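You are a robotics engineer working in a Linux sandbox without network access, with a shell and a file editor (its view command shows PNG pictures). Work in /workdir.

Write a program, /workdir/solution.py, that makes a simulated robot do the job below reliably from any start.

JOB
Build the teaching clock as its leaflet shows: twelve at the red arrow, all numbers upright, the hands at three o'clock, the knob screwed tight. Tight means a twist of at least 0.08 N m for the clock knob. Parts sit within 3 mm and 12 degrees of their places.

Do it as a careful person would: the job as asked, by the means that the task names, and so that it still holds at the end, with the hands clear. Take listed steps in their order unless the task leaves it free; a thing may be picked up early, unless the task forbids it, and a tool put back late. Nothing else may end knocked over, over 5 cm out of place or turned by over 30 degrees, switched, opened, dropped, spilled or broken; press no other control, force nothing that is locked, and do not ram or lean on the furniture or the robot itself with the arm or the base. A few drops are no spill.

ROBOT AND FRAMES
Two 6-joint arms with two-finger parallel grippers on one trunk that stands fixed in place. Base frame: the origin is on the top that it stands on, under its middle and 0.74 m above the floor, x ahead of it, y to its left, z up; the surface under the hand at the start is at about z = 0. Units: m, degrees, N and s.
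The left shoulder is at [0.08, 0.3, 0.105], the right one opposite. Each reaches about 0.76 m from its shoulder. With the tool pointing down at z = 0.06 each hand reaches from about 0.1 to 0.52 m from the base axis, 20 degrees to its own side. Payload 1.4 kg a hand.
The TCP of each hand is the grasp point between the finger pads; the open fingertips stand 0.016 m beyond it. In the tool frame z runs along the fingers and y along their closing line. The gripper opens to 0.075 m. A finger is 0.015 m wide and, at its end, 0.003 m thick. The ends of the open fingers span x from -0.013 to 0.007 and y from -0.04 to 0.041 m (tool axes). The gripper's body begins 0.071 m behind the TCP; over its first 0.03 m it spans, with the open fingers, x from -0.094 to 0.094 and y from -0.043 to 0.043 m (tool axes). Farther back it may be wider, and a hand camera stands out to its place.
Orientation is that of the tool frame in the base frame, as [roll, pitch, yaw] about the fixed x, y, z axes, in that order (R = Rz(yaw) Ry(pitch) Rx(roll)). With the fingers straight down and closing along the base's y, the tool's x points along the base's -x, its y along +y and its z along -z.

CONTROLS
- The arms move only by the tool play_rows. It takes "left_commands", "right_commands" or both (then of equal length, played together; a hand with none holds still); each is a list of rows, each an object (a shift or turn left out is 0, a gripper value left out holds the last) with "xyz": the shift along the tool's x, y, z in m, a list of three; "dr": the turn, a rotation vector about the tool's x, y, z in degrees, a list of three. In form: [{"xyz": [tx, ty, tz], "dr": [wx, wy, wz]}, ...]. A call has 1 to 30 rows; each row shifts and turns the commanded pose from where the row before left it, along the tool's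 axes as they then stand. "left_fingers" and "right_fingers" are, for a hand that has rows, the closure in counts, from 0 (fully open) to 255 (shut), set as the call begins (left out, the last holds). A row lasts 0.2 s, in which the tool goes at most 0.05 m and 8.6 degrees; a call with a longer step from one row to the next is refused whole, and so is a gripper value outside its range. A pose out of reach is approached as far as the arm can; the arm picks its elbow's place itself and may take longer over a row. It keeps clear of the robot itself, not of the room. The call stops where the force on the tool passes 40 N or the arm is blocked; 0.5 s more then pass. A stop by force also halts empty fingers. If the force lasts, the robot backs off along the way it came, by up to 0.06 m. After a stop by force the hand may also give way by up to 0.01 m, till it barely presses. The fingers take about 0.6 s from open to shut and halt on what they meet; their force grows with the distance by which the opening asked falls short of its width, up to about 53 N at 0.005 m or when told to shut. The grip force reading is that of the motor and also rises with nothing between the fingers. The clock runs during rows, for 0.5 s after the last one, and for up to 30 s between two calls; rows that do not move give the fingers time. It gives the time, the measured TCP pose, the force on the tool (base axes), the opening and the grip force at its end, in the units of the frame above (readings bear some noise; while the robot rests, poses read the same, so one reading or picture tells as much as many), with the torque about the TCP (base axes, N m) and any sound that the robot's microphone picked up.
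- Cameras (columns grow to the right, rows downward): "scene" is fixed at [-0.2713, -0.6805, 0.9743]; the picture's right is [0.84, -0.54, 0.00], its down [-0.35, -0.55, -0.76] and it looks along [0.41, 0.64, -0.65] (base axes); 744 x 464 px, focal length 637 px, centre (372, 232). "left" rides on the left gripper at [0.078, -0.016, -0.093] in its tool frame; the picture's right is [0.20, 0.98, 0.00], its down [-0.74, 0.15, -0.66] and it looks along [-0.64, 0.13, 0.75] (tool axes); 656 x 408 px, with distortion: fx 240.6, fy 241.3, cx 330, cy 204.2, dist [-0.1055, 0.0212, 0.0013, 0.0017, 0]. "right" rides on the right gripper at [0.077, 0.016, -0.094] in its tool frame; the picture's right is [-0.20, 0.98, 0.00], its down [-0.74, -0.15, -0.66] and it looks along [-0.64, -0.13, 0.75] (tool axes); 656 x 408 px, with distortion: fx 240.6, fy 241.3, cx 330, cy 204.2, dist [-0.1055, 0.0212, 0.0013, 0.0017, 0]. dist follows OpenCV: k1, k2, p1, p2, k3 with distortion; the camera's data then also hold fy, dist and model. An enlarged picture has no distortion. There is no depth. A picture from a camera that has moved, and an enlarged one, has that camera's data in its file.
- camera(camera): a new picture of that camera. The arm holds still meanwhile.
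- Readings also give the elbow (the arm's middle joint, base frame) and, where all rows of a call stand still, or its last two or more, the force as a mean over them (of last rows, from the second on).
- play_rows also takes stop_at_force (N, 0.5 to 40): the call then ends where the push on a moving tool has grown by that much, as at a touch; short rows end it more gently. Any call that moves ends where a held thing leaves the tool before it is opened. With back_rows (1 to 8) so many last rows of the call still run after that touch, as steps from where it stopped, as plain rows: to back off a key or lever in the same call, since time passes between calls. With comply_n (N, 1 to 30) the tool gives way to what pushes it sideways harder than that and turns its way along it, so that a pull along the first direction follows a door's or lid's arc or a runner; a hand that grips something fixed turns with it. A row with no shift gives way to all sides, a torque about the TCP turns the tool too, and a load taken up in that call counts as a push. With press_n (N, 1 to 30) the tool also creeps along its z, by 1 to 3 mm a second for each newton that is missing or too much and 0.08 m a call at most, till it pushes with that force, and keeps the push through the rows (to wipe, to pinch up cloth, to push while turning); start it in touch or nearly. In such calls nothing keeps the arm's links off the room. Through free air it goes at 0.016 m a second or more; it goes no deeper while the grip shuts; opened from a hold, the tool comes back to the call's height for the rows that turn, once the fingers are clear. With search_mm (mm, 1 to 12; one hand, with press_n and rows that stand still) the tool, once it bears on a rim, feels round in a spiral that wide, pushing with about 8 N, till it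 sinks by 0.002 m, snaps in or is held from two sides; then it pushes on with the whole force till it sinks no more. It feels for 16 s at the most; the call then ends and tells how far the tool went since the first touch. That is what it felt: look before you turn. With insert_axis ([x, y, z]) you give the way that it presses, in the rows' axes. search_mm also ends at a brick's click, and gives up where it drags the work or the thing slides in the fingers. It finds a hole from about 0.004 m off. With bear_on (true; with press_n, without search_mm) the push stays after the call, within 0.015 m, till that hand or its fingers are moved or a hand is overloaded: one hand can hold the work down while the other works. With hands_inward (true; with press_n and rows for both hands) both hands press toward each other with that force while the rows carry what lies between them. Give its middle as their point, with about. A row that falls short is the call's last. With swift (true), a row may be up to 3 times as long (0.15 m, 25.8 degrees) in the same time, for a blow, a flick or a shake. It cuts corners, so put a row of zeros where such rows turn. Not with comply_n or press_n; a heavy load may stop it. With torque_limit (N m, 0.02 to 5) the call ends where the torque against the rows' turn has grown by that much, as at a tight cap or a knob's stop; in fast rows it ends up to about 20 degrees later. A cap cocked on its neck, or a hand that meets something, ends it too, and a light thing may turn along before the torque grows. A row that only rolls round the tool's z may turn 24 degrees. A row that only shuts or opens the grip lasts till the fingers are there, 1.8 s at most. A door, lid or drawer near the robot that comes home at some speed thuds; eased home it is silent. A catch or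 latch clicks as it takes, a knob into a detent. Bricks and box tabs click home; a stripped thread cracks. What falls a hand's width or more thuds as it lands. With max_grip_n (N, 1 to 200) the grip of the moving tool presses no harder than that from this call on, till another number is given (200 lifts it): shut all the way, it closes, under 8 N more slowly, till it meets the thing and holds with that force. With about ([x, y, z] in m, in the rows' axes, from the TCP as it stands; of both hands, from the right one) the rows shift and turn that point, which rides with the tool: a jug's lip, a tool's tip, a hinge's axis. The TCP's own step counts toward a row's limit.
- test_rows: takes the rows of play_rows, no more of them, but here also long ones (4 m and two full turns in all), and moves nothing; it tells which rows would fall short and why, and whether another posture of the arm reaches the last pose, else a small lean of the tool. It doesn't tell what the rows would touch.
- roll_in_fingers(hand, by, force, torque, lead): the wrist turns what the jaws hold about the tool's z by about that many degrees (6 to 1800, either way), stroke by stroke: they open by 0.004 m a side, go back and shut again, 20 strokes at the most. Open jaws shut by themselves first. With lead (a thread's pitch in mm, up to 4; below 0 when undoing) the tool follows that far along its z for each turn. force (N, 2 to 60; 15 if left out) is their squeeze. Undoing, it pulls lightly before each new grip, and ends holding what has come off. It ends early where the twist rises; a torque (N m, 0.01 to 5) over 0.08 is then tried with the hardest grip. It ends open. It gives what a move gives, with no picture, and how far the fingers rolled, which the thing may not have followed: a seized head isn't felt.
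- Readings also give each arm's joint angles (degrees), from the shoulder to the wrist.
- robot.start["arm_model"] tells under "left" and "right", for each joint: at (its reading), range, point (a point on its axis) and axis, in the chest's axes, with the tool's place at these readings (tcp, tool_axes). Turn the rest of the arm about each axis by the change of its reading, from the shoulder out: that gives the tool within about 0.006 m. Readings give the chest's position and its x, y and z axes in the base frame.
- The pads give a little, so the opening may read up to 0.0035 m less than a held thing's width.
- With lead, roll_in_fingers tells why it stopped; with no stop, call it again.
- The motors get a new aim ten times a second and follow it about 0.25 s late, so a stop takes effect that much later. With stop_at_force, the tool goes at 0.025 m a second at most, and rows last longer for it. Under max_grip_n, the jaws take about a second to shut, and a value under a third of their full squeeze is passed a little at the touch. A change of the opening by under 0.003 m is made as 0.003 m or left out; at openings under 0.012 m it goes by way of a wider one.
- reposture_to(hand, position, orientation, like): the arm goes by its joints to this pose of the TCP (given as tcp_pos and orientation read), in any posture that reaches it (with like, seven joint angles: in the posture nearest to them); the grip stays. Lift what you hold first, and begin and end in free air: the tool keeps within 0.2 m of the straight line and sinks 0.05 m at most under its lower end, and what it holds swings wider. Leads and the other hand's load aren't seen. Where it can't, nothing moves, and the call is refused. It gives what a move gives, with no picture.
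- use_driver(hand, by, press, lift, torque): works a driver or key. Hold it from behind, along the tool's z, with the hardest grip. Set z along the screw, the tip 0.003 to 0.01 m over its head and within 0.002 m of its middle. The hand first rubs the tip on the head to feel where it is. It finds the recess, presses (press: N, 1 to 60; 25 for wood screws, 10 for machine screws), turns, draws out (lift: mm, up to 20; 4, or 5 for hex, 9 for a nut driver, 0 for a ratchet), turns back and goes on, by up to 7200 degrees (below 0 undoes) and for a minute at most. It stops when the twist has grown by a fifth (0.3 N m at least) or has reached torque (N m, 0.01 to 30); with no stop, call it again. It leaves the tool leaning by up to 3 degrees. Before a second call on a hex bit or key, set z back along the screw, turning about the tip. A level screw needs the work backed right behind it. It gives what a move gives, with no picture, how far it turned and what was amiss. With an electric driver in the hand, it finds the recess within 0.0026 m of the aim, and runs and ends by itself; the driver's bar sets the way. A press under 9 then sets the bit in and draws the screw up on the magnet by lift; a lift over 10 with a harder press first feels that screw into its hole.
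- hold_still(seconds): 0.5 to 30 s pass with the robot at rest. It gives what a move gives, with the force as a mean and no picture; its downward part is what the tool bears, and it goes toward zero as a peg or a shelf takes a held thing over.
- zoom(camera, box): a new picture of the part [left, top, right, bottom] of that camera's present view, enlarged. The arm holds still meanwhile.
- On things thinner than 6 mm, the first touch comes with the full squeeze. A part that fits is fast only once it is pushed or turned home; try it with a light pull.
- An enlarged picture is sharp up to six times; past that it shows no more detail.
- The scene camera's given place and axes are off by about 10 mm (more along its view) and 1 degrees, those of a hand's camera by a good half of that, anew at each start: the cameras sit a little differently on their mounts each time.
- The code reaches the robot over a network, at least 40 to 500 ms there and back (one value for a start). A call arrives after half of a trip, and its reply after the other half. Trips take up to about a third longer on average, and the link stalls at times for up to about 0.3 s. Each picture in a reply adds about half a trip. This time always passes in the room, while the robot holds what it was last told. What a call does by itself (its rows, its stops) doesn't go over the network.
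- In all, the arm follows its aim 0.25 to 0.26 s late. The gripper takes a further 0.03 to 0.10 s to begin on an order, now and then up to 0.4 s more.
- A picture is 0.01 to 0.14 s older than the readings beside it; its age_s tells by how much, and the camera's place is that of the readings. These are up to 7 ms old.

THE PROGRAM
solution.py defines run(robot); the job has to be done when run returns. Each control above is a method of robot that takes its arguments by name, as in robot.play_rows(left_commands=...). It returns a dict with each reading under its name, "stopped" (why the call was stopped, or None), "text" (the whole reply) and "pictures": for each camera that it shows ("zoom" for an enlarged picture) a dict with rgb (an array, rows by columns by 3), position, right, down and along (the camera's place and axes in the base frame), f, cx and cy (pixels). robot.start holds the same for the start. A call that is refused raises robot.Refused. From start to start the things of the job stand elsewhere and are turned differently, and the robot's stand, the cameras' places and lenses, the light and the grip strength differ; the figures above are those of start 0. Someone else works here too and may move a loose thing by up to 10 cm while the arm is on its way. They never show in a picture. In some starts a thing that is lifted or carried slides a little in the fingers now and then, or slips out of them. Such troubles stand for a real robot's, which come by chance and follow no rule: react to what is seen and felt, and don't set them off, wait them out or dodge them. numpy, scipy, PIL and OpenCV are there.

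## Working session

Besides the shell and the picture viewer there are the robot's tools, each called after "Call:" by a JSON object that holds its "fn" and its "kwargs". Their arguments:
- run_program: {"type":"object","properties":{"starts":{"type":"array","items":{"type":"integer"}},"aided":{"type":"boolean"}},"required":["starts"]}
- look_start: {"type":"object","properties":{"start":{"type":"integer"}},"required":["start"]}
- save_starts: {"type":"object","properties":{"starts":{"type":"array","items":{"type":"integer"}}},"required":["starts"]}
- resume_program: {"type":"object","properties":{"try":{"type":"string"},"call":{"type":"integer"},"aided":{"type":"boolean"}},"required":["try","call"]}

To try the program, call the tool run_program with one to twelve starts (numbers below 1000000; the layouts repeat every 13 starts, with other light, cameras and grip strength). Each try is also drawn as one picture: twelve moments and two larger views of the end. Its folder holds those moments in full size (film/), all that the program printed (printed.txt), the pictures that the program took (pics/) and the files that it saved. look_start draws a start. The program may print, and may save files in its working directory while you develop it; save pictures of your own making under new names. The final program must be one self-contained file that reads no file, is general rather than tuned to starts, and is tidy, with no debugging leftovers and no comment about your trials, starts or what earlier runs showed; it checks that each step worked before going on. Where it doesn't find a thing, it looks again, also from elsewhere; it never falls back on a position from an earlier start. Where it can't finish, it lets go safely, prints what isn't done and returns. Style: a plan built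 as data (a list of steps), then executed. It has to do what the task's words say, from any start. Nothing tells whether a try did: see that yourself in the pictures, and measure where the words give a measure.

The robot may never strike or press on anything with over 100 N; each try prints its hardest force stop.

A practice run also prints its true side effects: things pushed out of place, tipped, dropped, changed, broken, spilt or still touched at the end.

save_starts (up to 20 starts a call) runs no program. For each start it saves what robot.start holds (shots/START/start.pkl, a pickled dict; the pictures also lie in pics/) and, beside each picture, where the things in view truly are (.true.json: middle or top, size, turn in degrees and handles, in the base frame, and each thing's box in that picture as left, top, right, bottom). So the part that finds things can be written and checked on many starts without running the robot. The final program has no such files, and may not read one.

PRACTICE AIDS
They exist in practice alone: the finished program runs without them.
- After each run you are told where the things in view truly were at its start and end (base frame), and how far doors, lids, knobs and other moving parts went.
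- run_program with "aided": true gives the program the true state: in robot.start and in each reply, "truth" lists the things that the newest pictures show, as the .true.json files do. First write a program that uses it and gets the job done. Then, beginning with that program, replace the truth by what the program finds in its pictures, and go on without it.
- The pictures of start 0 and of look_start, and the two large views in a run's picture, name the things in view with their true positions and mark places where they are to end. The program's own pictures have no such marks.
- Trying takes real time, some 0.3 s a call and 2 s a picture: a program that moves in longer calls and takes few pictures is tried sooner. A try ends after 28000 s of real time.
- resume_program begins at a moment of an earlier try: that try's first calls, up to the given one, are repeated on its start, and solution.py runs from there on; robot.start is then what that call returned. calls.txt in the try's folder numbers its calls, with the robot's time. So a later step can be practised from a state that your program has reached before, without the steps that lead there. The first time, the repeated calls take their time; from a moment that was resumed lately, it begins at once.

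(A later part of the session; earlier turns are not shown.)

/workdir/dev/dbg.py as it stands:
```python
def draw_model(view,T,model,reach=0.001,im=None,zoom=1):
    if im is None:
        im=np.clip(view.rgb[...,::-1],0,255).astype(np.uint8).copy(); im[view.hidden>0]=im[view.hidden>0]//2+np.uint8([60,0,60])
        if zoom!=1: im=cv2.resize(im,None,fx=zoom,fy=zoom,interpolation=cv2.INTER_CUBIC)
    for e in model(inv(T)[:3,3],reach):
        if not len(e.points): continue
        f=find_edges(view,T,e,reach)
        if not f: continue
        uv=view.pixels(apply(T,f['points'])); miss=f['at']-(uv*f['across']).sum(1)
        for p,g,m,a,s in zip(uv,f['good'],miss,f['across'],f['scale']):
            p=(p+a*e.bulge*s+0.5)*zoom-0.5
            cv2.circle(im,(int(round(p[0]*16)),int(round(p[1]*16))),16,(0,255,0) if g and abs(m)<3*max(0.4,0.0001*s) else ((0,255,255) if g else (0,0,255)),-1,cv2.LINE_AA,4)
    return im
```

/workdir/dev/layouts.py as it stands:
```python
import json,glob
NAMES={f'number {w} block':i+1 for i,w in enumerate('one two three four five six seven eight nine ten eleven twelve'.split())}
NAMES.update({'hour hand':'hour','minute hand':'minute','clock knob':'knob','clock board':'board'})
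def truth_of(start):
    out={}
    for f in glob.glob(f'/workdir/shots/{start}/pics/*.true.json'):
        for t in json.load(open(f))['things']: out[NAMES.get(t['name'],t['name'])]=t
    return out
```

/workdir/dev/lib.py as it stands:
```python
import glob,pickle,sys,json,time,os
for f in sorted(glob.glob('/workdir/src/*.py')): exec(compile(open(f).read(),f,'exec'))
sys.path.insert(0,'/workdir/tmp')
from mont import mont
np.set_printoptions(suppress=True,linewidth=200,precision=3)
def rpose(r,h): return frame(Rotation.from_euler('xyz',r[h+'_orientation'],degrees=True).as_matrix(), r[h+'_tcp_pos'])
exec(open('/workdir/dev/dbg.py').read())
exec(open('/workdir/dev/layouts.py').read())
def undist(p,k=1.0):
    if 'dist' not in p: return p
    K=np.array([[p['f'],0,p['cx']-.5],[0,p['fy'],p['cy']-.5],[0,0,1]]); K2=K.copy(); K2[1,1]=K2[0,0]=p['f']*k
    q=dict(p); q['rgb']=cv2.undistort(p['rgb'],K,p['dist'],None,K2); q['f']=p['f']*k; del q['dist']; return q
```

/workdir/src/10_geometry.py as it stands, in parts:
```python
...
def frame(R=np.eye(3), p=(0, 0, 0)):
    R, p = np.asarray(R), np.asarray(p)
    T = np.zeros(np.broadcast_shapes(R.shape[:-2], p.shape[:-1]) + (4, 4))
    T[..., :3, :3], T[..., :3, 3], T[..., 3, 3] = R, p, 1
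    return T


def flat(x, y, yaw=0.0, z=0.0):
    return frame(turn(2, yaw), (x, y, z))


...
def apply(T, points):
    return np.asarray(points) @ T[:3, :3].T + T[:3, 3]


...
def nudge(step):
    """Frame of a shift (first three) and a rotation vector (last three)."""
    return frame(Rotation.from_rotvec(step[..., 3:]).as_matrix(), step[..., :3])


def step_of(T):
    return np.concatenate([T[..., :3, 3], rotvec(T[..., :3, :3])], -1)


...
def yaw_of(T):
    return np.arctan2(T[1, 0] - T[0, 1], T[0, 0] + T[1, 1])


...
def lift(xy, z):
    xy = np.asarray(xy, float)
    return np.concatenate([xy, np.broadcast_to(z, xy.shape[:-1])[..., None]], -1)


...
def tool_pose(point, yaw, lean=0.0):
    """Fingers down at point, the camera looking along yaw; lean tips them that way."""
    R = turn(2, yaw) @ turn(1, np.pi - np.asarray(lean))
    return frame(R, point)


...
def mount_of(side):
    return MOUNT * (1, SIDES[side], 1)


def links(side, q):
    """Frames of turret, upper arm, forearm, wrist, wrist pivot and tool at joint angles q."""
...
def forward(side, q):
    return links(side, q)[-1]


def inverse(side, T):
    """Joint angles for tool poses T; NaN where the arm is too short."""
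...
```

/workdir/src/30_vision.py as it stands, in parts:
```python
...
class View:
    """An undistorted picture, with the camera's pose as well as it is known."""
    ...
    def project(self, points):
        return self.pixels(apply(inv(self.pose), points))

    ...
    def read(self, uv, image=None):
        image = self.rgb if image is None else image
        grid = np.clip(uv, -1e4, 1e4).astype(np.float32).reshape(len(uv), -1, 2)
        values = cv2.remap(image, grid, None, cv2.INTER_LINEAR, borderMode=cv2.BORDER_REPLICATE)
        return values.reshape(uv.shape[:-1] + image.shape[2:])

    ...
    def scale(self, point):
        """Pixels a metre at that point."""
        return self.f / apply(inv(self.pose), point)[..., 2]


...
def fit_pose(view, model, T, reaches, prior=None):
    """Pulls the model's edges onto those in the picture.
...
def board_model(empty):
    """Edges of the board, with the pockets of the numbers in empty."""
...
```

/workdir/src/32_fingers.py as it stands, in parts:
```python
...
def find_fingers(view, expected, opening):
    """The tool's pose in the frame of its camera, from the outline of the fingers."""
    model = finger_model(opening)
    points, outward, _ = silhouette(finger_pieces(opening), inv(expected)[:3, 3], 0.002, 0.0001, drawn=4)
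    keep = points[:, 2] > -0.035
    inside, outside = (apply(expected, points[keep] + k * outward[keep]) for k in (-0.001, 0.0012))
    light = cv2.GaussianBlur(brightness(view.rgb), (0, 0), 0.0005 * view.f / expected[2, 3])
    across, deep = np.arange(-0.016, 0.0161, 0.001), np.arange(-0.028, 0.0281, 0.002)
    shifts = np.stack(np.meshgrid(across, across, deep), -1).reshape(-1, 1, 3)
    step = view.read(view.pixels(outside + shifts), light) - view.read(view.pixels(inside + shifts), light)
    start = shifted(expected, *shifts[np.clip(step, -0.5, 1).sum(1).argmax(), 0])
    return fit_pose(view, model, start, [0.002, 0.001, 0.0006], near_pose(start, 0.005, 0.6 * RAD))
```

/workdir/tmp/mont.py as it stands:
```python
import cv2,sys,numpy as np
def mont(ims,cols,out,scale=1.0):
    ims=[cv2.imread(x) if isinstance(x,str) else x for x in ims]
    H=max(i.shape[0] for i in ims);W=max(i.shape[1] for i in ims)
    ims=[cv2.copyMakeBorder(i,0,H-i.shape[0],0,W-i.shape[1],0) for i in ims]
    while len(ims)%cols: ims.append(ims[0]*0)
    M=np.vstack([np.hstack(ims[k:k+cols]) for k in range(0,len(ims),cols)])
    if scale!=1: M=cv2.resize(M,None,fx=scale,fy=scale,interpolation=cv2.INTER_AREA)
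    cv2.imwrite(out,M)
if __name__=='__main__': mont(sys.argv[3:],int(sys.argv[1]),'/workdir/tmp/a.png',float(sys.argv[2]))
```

View /workdir/tmp/a.png

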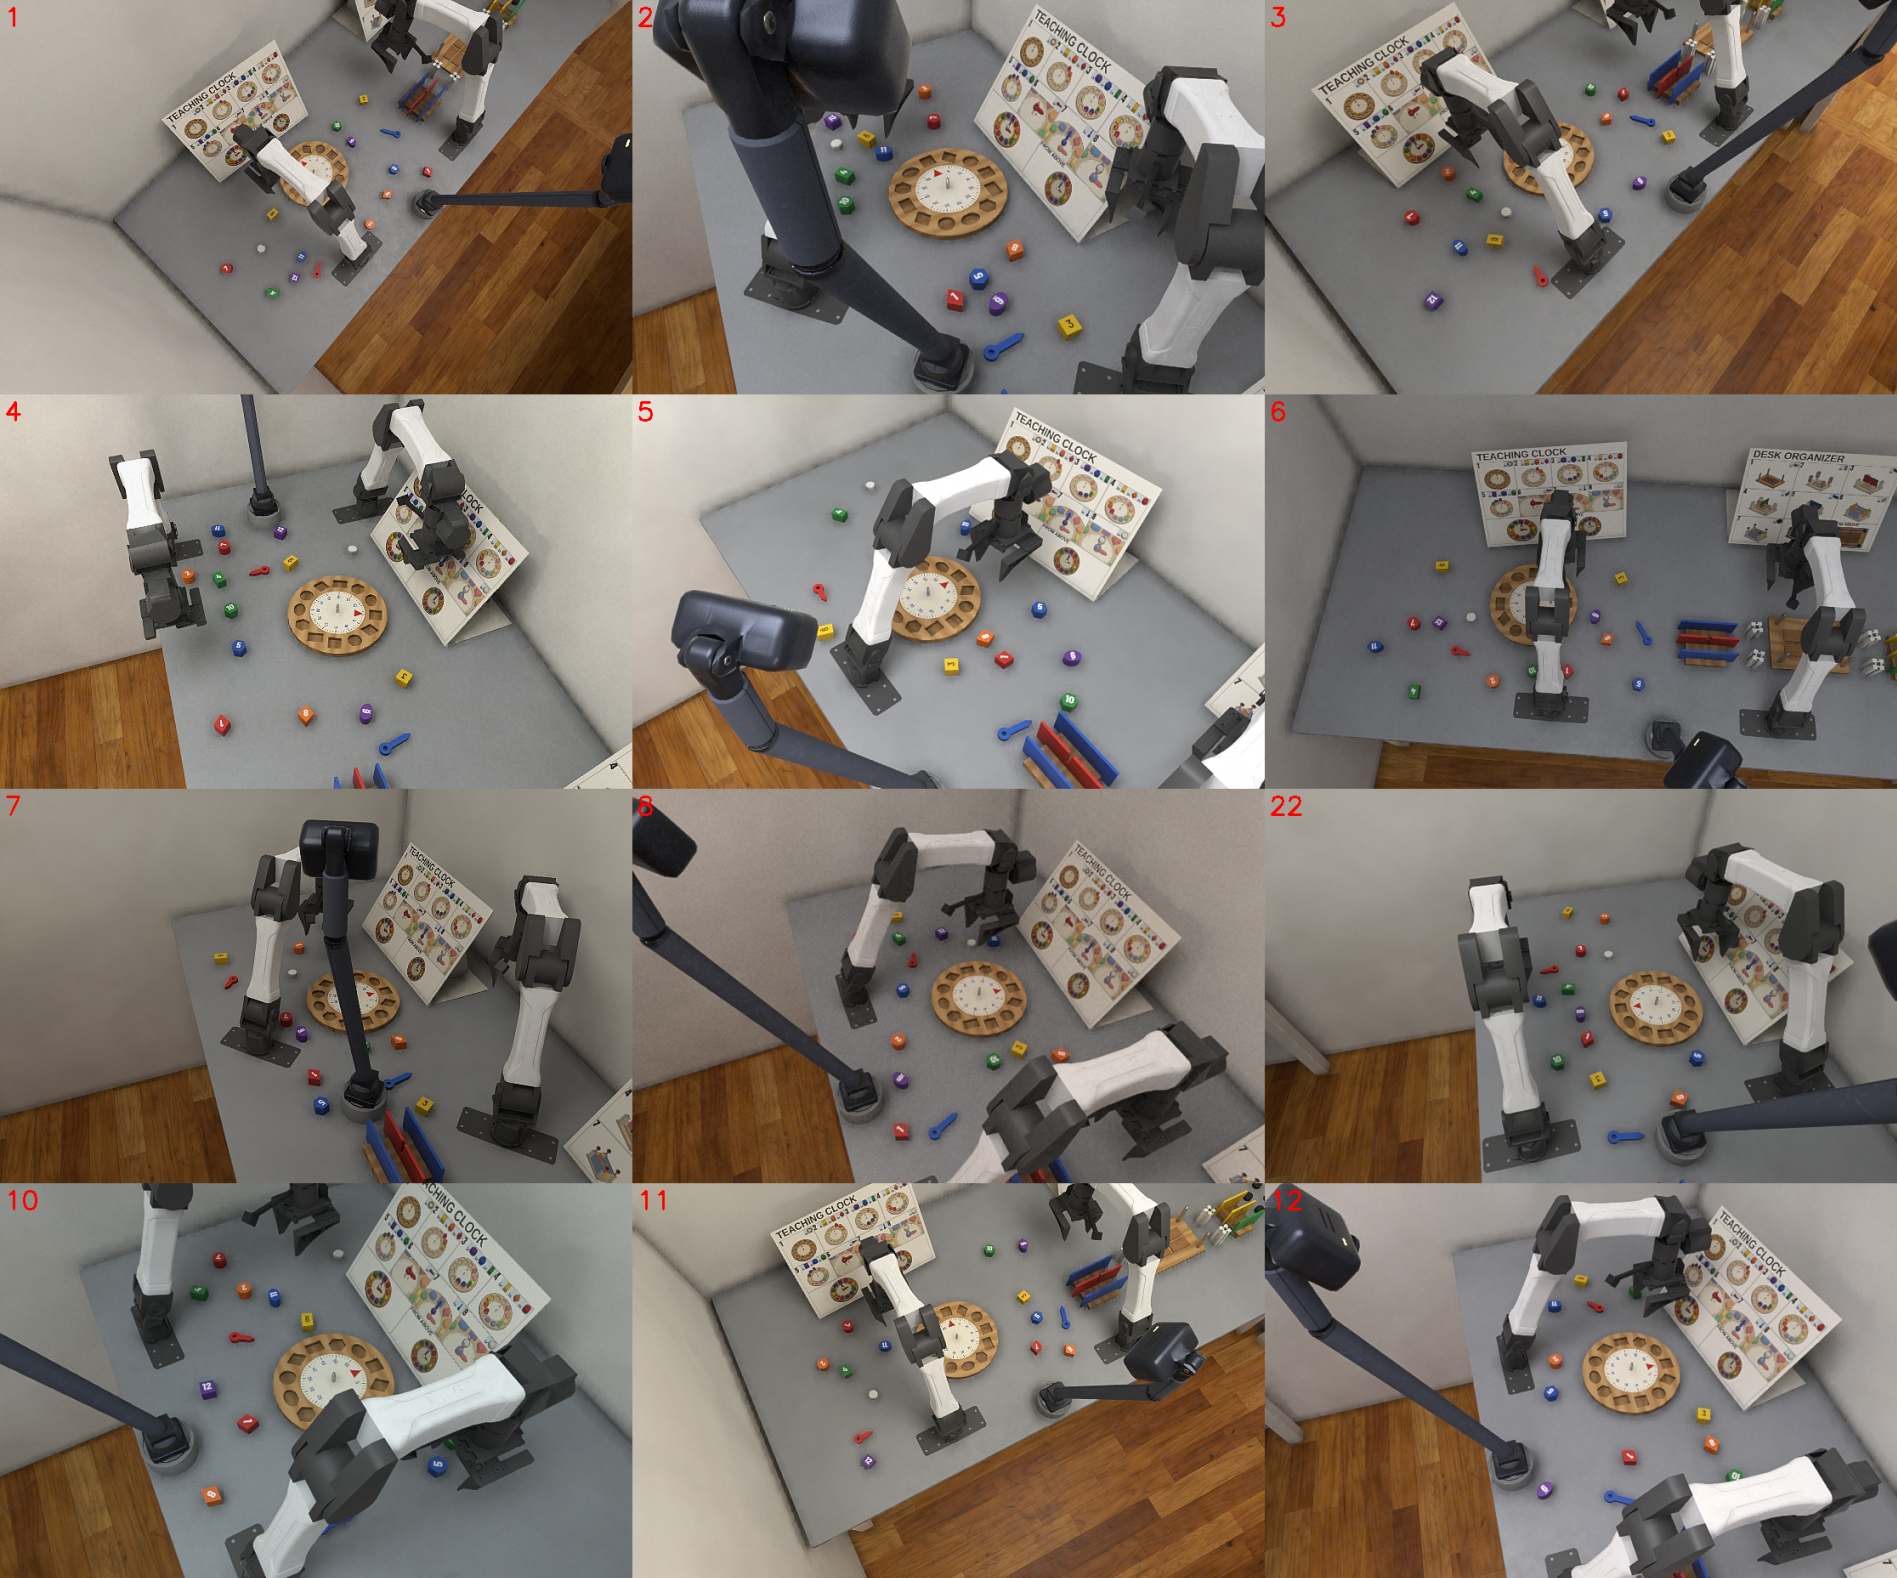

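```bash
cd /workdir; cat > src/15_body.py <<'E'


# ---------------------------------------------------------------------------
# The robot's body as balls: x, y, z and radius
# ---------------------------------------------------------------------------

def balls(start, end, radius, count):
    return lift(np.linspace(start, end, count), radius)


LINK_BALLS = [
    np.array([(0.015, 0, 0, 0.055)]),
    np.vstack([balls((0, 0, 0.06), (0, 0, 0.19), 0.038, 4), (0, 0, 0.25, 0.055)]),
    np.vstack([(-0.04, 0, 0.02, 0.052), balls((-0.06, 0, 0.07), (-0.06, 0, 0.2), 0.036, 4),
               (-0.06, 0, 0.245, 0.045)]),
    np.array([(0, 0, 0, 0.042), (0.0, 0, 0.04, 0.04), (0.045, 0, 0.074, 0.04)]),
    np.array([(0, 0, 0, 0.042), (0, 0, 0.045, 0.04)]),
]
HAND_BALLS = np.vstack([
    balls((-0.044, -0.035, -0.092), (-0.044, 0.035, -0.092), 0.026, 3),
    balls((-0.01, -0.04, -0.085), (-0.01, 0.04, -0.085), 0.02, 3),
    balls((0.02, 0, -0.115), (0.055, 0, -0.12), 0.02, 2),
    balls((0.084, -0.018, -0.101), (0.084, 0.018, -0.101), 0.024, 2),
])
FINGER_BALLS = np.array([
    (0.0, 0.0012, 0.0135, 0.0035), (-0.006, 0.0012, 0.0135, 0.0035), (-0.011, 0.002, 0.007, 0.0035),
    (0.0, 0.002, 0.007, 0.004), (-0.002, 0.002, -0.001, 0.005), (-0.013, 0.002, -0.001, 0.005),
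    (-0.003, 0.003, -0.013, 0.008), (-0.02, 0.002, -0.011, 0.007), (-0.004, 0.008, -0.03, 0.011),
    (-0.024, 0.002, -0.03, 0.01), (-0.005, 0.012, -0.053, 0.016), (-0.031, 0.003, -0.055, 0.015),
])
MAST_BALLS = np.vstack([(0, 0, 0.01, 0.045), (0, 0, 0.055, 0.033),
                        balls((-0.01, 0, 0.08), (-0.2, 0, 0.55), 0.024, 16),
                        balls((-0.2, 0, 0.55), (-0.2, 0, 0.8), 0.032, 7), (-0.17, 0, 0.85, 0.08)])


def foot_balls(side):
    x, y, _ = mount_of(side)
    return np.vstack([(x, y, 0.03, 0.05), balls((x, y - 0.075, -0.02), (x, y + 0.075, -0.02), 0.042, 5)])


def hand_balls(opening):
    finger = FINGER_BALLS + (0, opening / 2, 0, 0)
    return np.vstack([HAND_BALLS, finger, finger * (1, -1, 1, 1)])


def placed(T, local):
    """Balls carried by frames T, which may be many."""
    centres = local[:, :3] @ np.swapaxes(T[..., :3, :3], -1, -2) + T[..., None, :3, 3]
    return lift(centres, local[:, 3])


def gaps(these, those):
    """For each of these balls, the distance to the nearest of those."""
    square = (these[..., :3] ** 2).sum(-1)[..., None] + (those[..., :3] ** 2).sum(-1)[..., None, :] \
        - 2 * these[..., :3] @ np.swapaxes(those[..., :3], -1, -2)
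    return (np.sqrt(np.maximum(square, 0)) - those[..., None, :, 3]).min(-1) - these[..., 3]
E
cat > tmp/t.py <<'E'
exec(open('/workdir/dev/lib.py').read())
S={s:pickle.load(open(f'shots/{s}/start.pkl','rb')) for s in (0,1,2,4,5,7,8,11,12,22)}
V={s:View(S[s]['pictures']['scene']) for s in S}
for n,d in {'knee':{2:(215,300),5:(153,405),7:(396,184),8:(19,172),12:(67,164),0:(150,150)},'base':{2:(368,414),7:(429,348),8:(266,352),12:(288,320),0:(305,352),11:(494,244)},'head':{7:(398,72),12:(47,61),0:(165,55),5:(133,278),11:(621,196)}}.items():
    r=least_squares(lambda p:np.concatenate([V[s].project(p)-uv for s,uv in d.items()]),np.array([0,0,0.3])); print(n,r.x,r.fun.round())
ims=[]
for s in (0,4,5,12,8,22):
    v=V[s]; im=np.clip((v.rgb[...,::-1]/255)**0.7*255,0,255).astype(np.uint8).copy(); B=[MAST_BALLS]
    for h in SIDES:
        F=links(h,np.delete(S[s][h+'_joint angles'],2)*RAD)
        B+=[placed(f,b) for f,b in zip(F,LINK_BALLS+[hand_balls(0.075)])]+[foot_balls(h)]
    m=np.zeros(im.shape[:2],np.uint8)
    for b in np.vstack(B): cv2.circle(m,tuple(np.round(v.project(b[:3])).astype(int)),int(round(b[3]*v.scale(b[:3]))),255,-1)
    im[cv2.Canny(m,50,100)>0]=(0,0,255); ims.append(im)
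mont(ims,2,'tmp/a.png')
E
python tmp/t.py
```

```text
knee [-0.16  -0.006  0.544] [-13. -10.   3.   9.   7. -12.   9.   7.  -4.  10.  -8.  11.]
base [ 0.006 -0.012  0.07 ] [-15.  -3.   8.  -5.   7.   2.   0.   9.  -6.   4.   5.  -3.]
head [-0.12   0.024  0.658] [ -1. -11.   3.  -5. -20.  -1.  14.  10.  -6.   7.]
```

View /workdir/tmp/a.png

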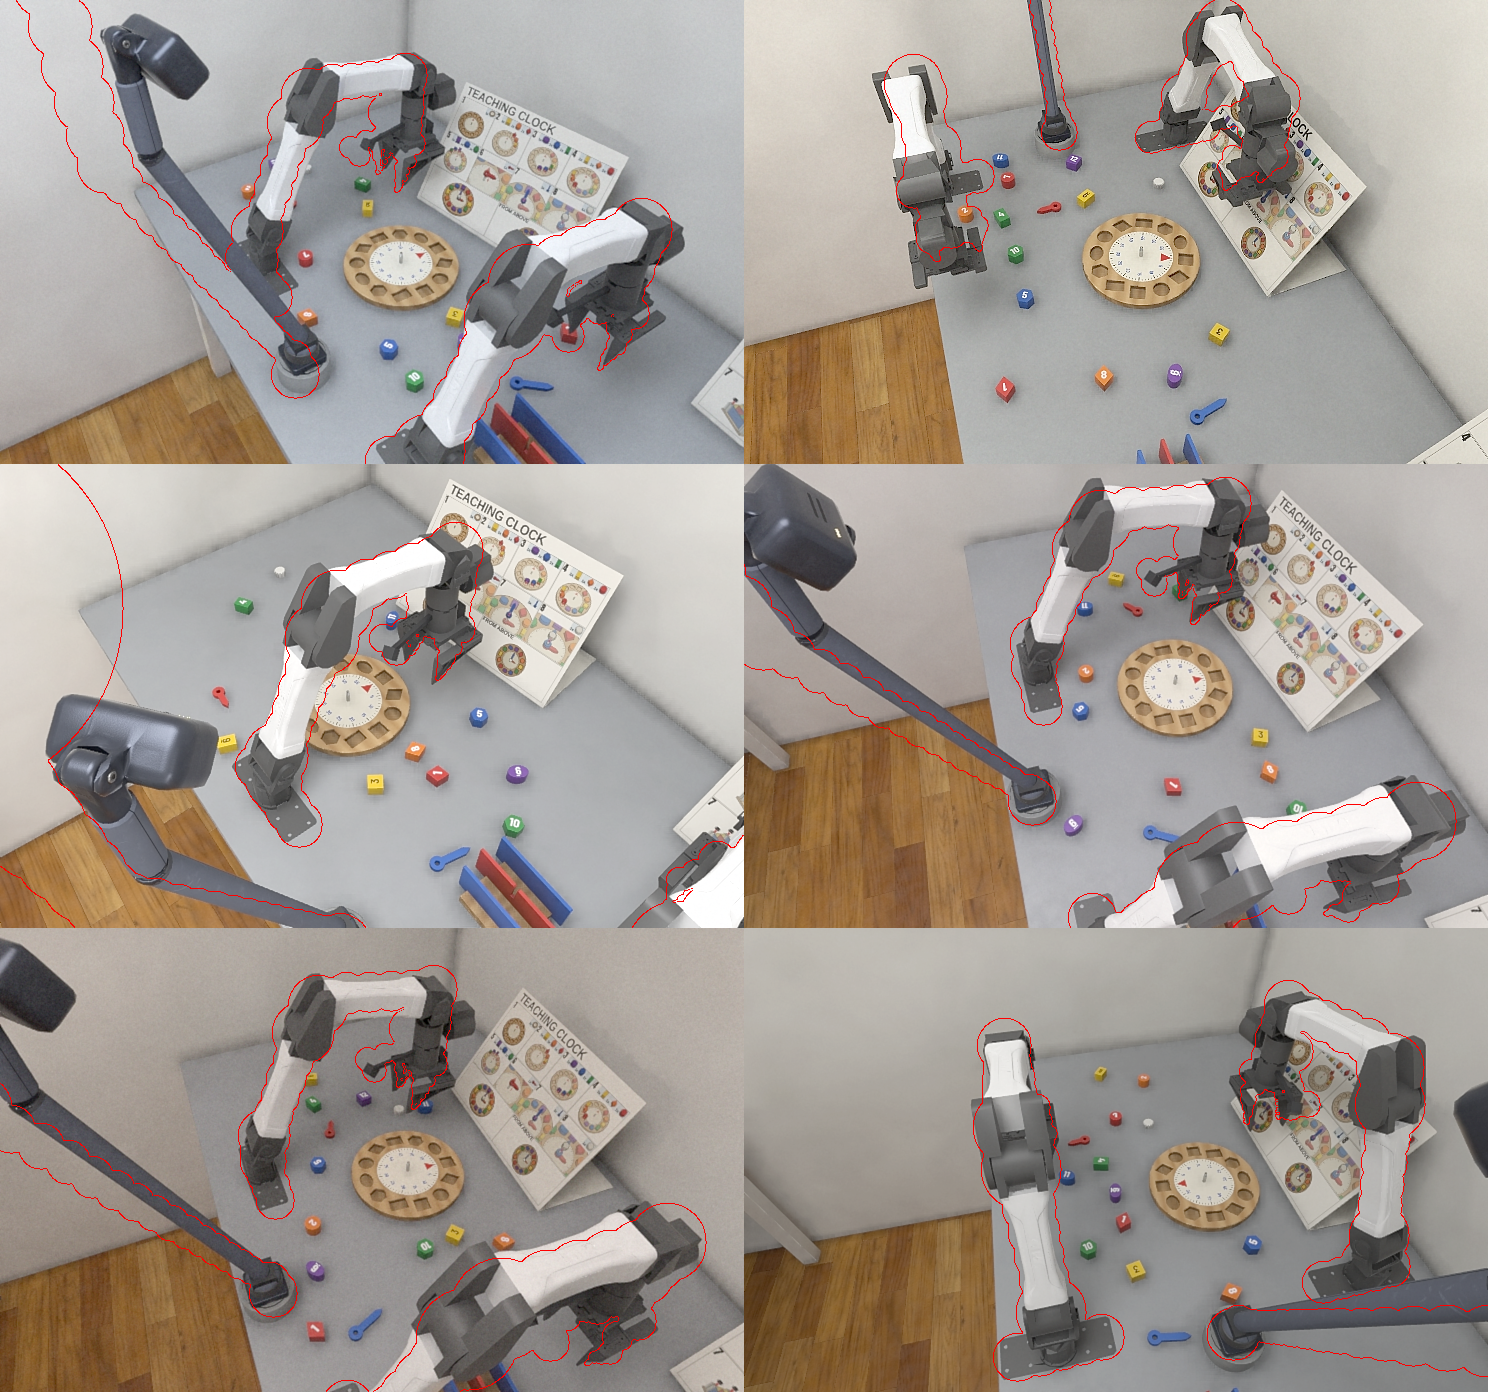

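```bash
cd /workdir; python - <<'E'
s=open('src/15_body.py').read()
s=s.replace("(0.045, 0, 0.074, 0.04)","(-0.05, 0, 0.074, 0.036)")
s=s.replace('''    balls((-0.044, -0.035, -0.092), (-0.044, 0.035, -0.092), 0.026, 3),
    balls((-0.01, -0.04, -0.085), (-0.01, 0.04, -0.085), 0.02, 3),
    balls((0.02, 0, -0.115), (0.055, 0, -0.12), 0.02, 2),
    balls((0.084, -0.018, -0.101), (0.084, 0.018, -0.101), 0.024, 2),''','''    balls((-0.044, -0.04, -0.092), (-0.044, 0.04, -0.092), 0.024, 3),
    balls((-0.078, -0.045, -0.085), (-0.078, 0.045, -0.085), 0.018, 4),
    balls((-0.01, -0.045, -0.085), (-0.01, 0.045, -0.085), 0.018, 4),
    balls((0.02, 0, -0.11), (0.055, 0, -0.11), 0.018, 2),
    balls((0.082, -0.016, -0.099), (0.082, 0.016, -0.099), 0.021, 2),''')
s=s.replace('''balls((-0.01, 0, 0.08), (-0.2, 0, 0.55), 0.024, 16),
                        balls((-0.2, 0, 0.55), (-0.2, 0, 0.8), 0.032, 7), (-0.17, 0, 0.85, 0.08)])''','''balls((0, 0, 0.08), (-0.16, 0, 0.54), 0.024, 16),
                        balls((-0.16, 0, 0.54), (-0.16, 0, 0.66), 0.03, 4),
                        balls((-0.12, -0.025, 0.66), (-0.12, 0.025, 0.66), 0.045, 2)])''')
open('src/15_body.py','w').write(s)
E
cat > src/40_calibration.py <<'E'


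# ---------------------------------------------------------------------------
# Where the hands and the scene camera truly are, learnt from views of the board
# ---------------------------------------------------------------------------

ARM_DOUBT = np.concatenate([
    [2 * RAD] * 6, [1.5 * RAD] * 3,  # joint offsets; sag of three joints under their load
    [0.008] * 3, [0.7 * RAD] * 3,  # the foot
    [0.002] * 3, [0.7 * RAD] * 3,  # the tool on its flange
])
SCENE_DOUBT = np.array([0.012, 0.012, 0.025] + [1.2 * RAD] * 3)
POSE_NOISE = np.array([0.0007] * 3 + [0.2 * RAD] * 3)


def bent(q, errors):
    """True joint angles at readings q."""
    upper, fore, hand = np.moveaxis(np.cumsum(q[..., 1:4], -1), -1, 0)
    wrist = 0.17 * np.sin(hand)
    elbow = wrist + 0.49 * np.sin(fore) - 0.14 * np.cos(fore)
    shoulder = elbow + 0.82 * np.sin(upper)
    true = q + errors[:6]
    true[..., 1:4] += np.stack([shoulder, elbow, wrist], -1) * errors[6:9]
    return true


def foot_error(side, errors):
    foot = frame(p=mount_of(side) * (1, 1, 0))
    return foot @ nudge(errors[9:15]) @ inv(foot)


def true_tool(side, q, errors):
    return foot_error(side, errors) @ forward(side, bent(q, errors)) @ nudge(errors[15:])


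def readings_for(side, T, errors):
    """The joint readings at which the tool is truly at T."""
    true = inverse(side, inv(foot_error(side, errors)) @ T @ inv(nudge(errors[15:])))
    q = true - errors[:6]
    for _ in range(3):
        q = q + true - bent(q, errors)
    return q


class Calibration:
    """A Kalman filter over the errors of both arms and of the scene camera, and the board's place."""

    SLOTS = {"left": slice(0, 21), "right": slice(21, 42), "scene": slice(42, 48), "board": slice(48, 51)}

    def __init__(self):
        self.mean = np.zeros(51)
        self.spread = np.diag(np.concatenate([ARM_DOUBT, ARM_DOUBT, SCENE_DOUBT, [1, 1, 1]]) ** 2)

    def errors(self, name, state=None):
        return (self.mean if state is None else state)[self.SLOTS[name]]

    @property
    def board(self):
        return flat(*self.errors("board"))

    def loosen_board(self, shift, angle):
        slot = self.SLOTS["board"]
        self.spread[slot, slot] += np.diag([shift, shift, angle]) ** 2

    def restart_board(self, T):
        self.mean[self.SLOTS["board"]] = T[0, 3], T[1, 3], yaw_of(T)
        self.loosen_board(0.3, 1.0)

    def update(self, pose_at, fit, anchor):
        """Takes in a fit of the board; tells whether it was believable.

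        pose_at(state) is the pose of the frame that stands at anchor in the camera's frame.
        """
        def miss(state, seen=fit.pose):
            return step_of(inv(pose_at(state)) @ flat(*self.errors("board", state)) @ inv(seen) @ anchor)

        blur = np.stack([miss(self.mean, fit.pose @ p) - miss(self.mean) for p in nudge(np.eye(6) * 1e-6)], 1) / 1e-6
        noise = blur @ np.linalg.inv(fit.information + np.eye(6)) @ blur.T + np.diag(POSE_NOISE ** 2)
        state = self.mean
        for _ in range(2):
            here = miss(state)
            H = np.stack([miss(state + d) - here for d in np.eye(51) * 1e-6], 1) / 1e-6
            news = here + H @ (self.mean - state)
            weight = np.linalg.inv(H @ self.spread @ H.T + noise)
            gain = self.spread @ H.T @ weight
            state = self.mean - gain @ news
        self.surprise = news @ weight @ news
        self.news = here
        if self.surprise > 60:
            return False
        self.mean, self.spread = state, self.spread - gain @ H @ self.spread
        self.spread = (self.spread + self.spread.T) / 2
        return True

    def take(self, pose_at, fit, anchor):
        """As update, allowing that the board may have been moved meanwhile."""
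        if self.update(pose_at, fit, anchor):
            return True
        before = self.mean.copy(), self.spread.copy()
        self.restart_board(pose_at(self.mean) @ inv(anchor) @ fit.pose)
        if self.update(pose_at, fit, anchor):
            return True
        self.mean, self.spread = before
        return False
E
cat > tmp/t.py <<'E'
exec(open('/workdir/dev/lib.py').read())
L=pickle.load(open('/workdir/runs/007_start0/log.pkl','rb'))
P=dict(pickle.load(open('tmp/bposes.pkl','rb'))); M=board_model(range(1,13))
C=Calibration(); C.restart_board(flat(0.25,0.15,-1.6))
S=pickle.load(open('shots/0/start.pkl','rb'))
X={h:inv(rpose(S,h))@View(undist(S['pictures'][h])).given for h in SIDES}
G={h:find_fingers(View(L[i][4]['pictures']['zoom']),inv(X[h]),0.075).pose for h,i in (('left',5),('right',56))}
for i in P:
    h=L[i][1]; v=View(L[i][4]['pictures']['zoom']); f=fit_pose(v,M,P[i],[0.002,0.001]); t=time.time()
    if h=='scene': at=lambda s:v.given@nudge(C.errors('scene',s)); A=np.eye(4)
    else: q=inverse(h,v.given@inv(X[h])); at=lambda s:true_tool(h,q,C.errors(h,s)); A=G[h]
    pre=step_of(inv(at(C.mean))@C.board@inv(f.pose)@A)*[1000,1000,1000,57,57,57]
    ok=C.take(at,f,A); print(i,h,ok,round(C.surprise,1),pre.round(1),C.errors('board')*[1000,1000,57.3],round(time.time()-t,2))
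for h in SIDES:
    e=C.errors(h); print(h,e[:9]/RAD,e[9:12]*1000,e[12:15]/RAD,e[15:18]*1000,e[18:]/RAD)
    T=tool_pose((0.3,0.2*SIDES[h],0.03),0.5,0.1); print(step_of(inv(T)@true_tool(h,readings_for(h,T,e),e)))
print(C.errors('scene'))
E
python tmp/t.py
```

```text
1 left True 1.5 [ 2.4  8.5  2.3 -2.   3.2 -1.4] [241.75  150.399 -93.729] 0.02
2 left True 1.3 [-0.3 -0.2  1.1  0.2  0.3  0. ] [240.083 150.255 -93.553] 0.02
3 left True 3.7 [-1.4 -0.2 -0.3 -0.2 -0.5 -0.1] [241.64  148.599 -93.023] 0.02
4 left True 3.1 [ 1.2 -2.3 -0.2  0.4  0.   0.1] [239.22  149.822 -93.268] 0.02
5 left True 0.8 [-0.1  0.2  0.   0.4  0.   0.1] [239.494 150.12  -93.219] 0.02
6 left True 0.5 [-0.1 -0.2 -0.4  0.1 -0.  -0.1] [239.468 150.253 -93.215] 0.02
7 left True 2.4 [-1.2  0.6 -0.  -0.2 -0.1 -0.2] [237.796 150.392 -93.291] 0.02
8 left True 3.0 [-0.6  1.2  0.3 -0.2  0.  -0.2] [236.373 150.003 -93.554] 0.02
9 left True 0.9 [ 0.4  0.2  0.4 -0.1  0.1 -0.1] [235.913 149.542 -93.715] 0.02
10 left True 1.1 [ 0.4  0.1  0.4  0.   0.1 -0.2] [235.732 149.502 -93.748] 0.02
11 left True 3.9 [ 0.4 -1.1  0.  -0.2 -0.3  0.2] [236.25  149.697 -93.574] 0.02
12 left True 0.5 [ 0.4  0.   0.3 -0.1 -0.   0.1] [236.402 149.971 -93.459] 0.02
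13 left True 2.3 [ 1.   0.3  0.7  0.   0.  -0.1] [236.293 149.364 -93.645] 0.02
14 left True 2.7 [ 0.7 -0.4 -0.2 -0.1 -0.4  0.2] [236.385 149.319 -93.621] 0.02
56 right True 4.8 [24.3 13.2  1.5 -3.2 -1.9 -0.3] [245.545 154.368 -92.08 ] 0.02
57 right True 9.6 [-0.2 -3.9  0.6  1.3  0.6  0.4] [247.021 154.83  -91.546] 0.02
58 right True 1.6 [ 0.9  1.1 -0.   0.2  0.3  0.2] [246.312 154.416 -91.727] 0.02
59 right True 3.5 [ 0.1  1.8  0.4 -0.   0.2 -0.2] [244.666 154.166 -92.206] 0.02
60 right True 1.9 [-0.5  1.4 -0.   0.1 -0.1 -0.1] [244.961 153.564 -92.101] 0.02
61 scene True 2.2 [17.  -4.4 -8.6 -0.7 -1.6 -0.7] [245.719 151.316 -92.944] 0.01
left [-0.357  0.189 -0.235  2.594  0.13   0.096  0.152  0.708  1.046] [ 7.504 -0.088 -3.887] [ 0.172 -0.567  0.061] [ 2.207  0.3   -1.538] [ 0.008  0.992 -0.048]
[ 0.  0.  0. -0.  0.  0.]
right [ 1.097 -1.439  0.08  -3.167  0.184  0.283  0.757  0.269  0.129] [-9.098  1.002 -6.626] [-0.003 -0.981  0.117] [ 2.731 -0.956  0.607] [-0.155  1.143  0.166]
[-0.  0. -0.  0. -0. -0.]
[ 0.004 -0.003 -0.01  -0.011 -0.017 -0.003]
```

```bash
cd /workdir; sed -i 's/near_pose(start, 0.005, 0.6 \* RAD))/near_pose(start, 0.005, 0.15 * RAD))/' src/32_fingers.py
cat > dev/run7.py <<'E'
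L=pickle.load(open('/workdir/runs/007_start0/log.pkl','rb'))
P=dict(pickle.load(open('/workdir/tmp/bposes.pkl','rb'))); M=board_model(range(1,13))
C=Calibration(); C.restart_board(flat(0.25,0.15,-1.6))
S=pickle.load(open('/workdir/shots/0/start.pkl','rb'))
X={h:inv(rpose(S,h))@View(undist(S['pictures'][h])).given for h in SIDES}
G={h:find_fingers(View(L[i][4]['pictures']['zoom']),inv(X[h]),0.075).pose for h,i in (('left',5),('right',56))}
for i in P:
    h=L[i][1]; v=View(L[i][4]['pictures']['zoom']); f=fit_pose(v,M,P[i],[0.002,0.001])
    if h=='scene': at=lambda s:v.given@nudge(C.errors('scene',s)); A=np.eye(4)
    else: q=inverse(h,v.given@inv(X[h])); at=lambda s:true_tool(h,q,C.errors(h,s)); A=G[h]
    C.take(at,f,A)
def view7(i):
    h=L[i][1]; p=L[i][4]['pictures']['zoom']; m=np.median(p['rgb'].reshape(-1,3),0); v=View(p,m.mean()/m); q=inverse(h,v.given@inv(X[h])); v.pose=true_tool(h,q,C.errors(h))@inv(G[h]); v.tool=G[h]; return v
TR={'hour':((0.195,0.443),0,(33,34,35)),'minute':((0.332,-0.255),-132,(41,42,43)),'knob':((0.303,0.56),8,(24,25,26)),9:((0.347,0.33),145,(18,19,20)),4:((0.387,0.418),-154,(21,22,23)),12:((0.239,0.614),82,(27,28,29)),11:((0.206,0.52),0,(30,31,32)),2:((0.133,0.547),-51,(36,37,38)),1:((0.469,-0.209),0,(39,40)),6:((0.284,-0.121),-107,(44,45,46)),3:((0.309,-0.056),125,(47,48,49)),10:((0.154,-0.137),4,(50,51,52)),5:((0.155,-0.052),23,(53,54,55))}
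E
cat > tmp/t.py <<'E'
exec(open('/workdir/dev/lib.py').read()); exec(open('/workdir/dev/run7.py').read())
ims=[]
for n,z in (('hour',0.01),('minute',0.01),('knob',0.015)):
    c,yaw,idx=TR[n]
    for i in idx:
        v=view7(i); g=np.stack(np.meshgrid(np.arange(-300,300)/6000,np.arange(300,-300,-1)/6000),-1)
        im=v.read(v.project(apply(flat(*c,yaw*RAD),lift(g,z))))[...,::-1]; im=np.clip(im*1.3,0,255).astype(np.uint8).copy()
        for k in range(0,600,60): im[k,::4]=255; im[::4,k]=255
        ims.append(im)
mont(ims,3,'tmp/a.png')
mont([L[i][4]['pictures']['zoom']['rgb'][...,::-1] for i in (16,17,62)],3,'tmp/b.png')
E
python tmp/t.py; grep -n -i "hour\|eleven" runs/007_start0/printed.txt | tail -4
```

```text
(no output)
```

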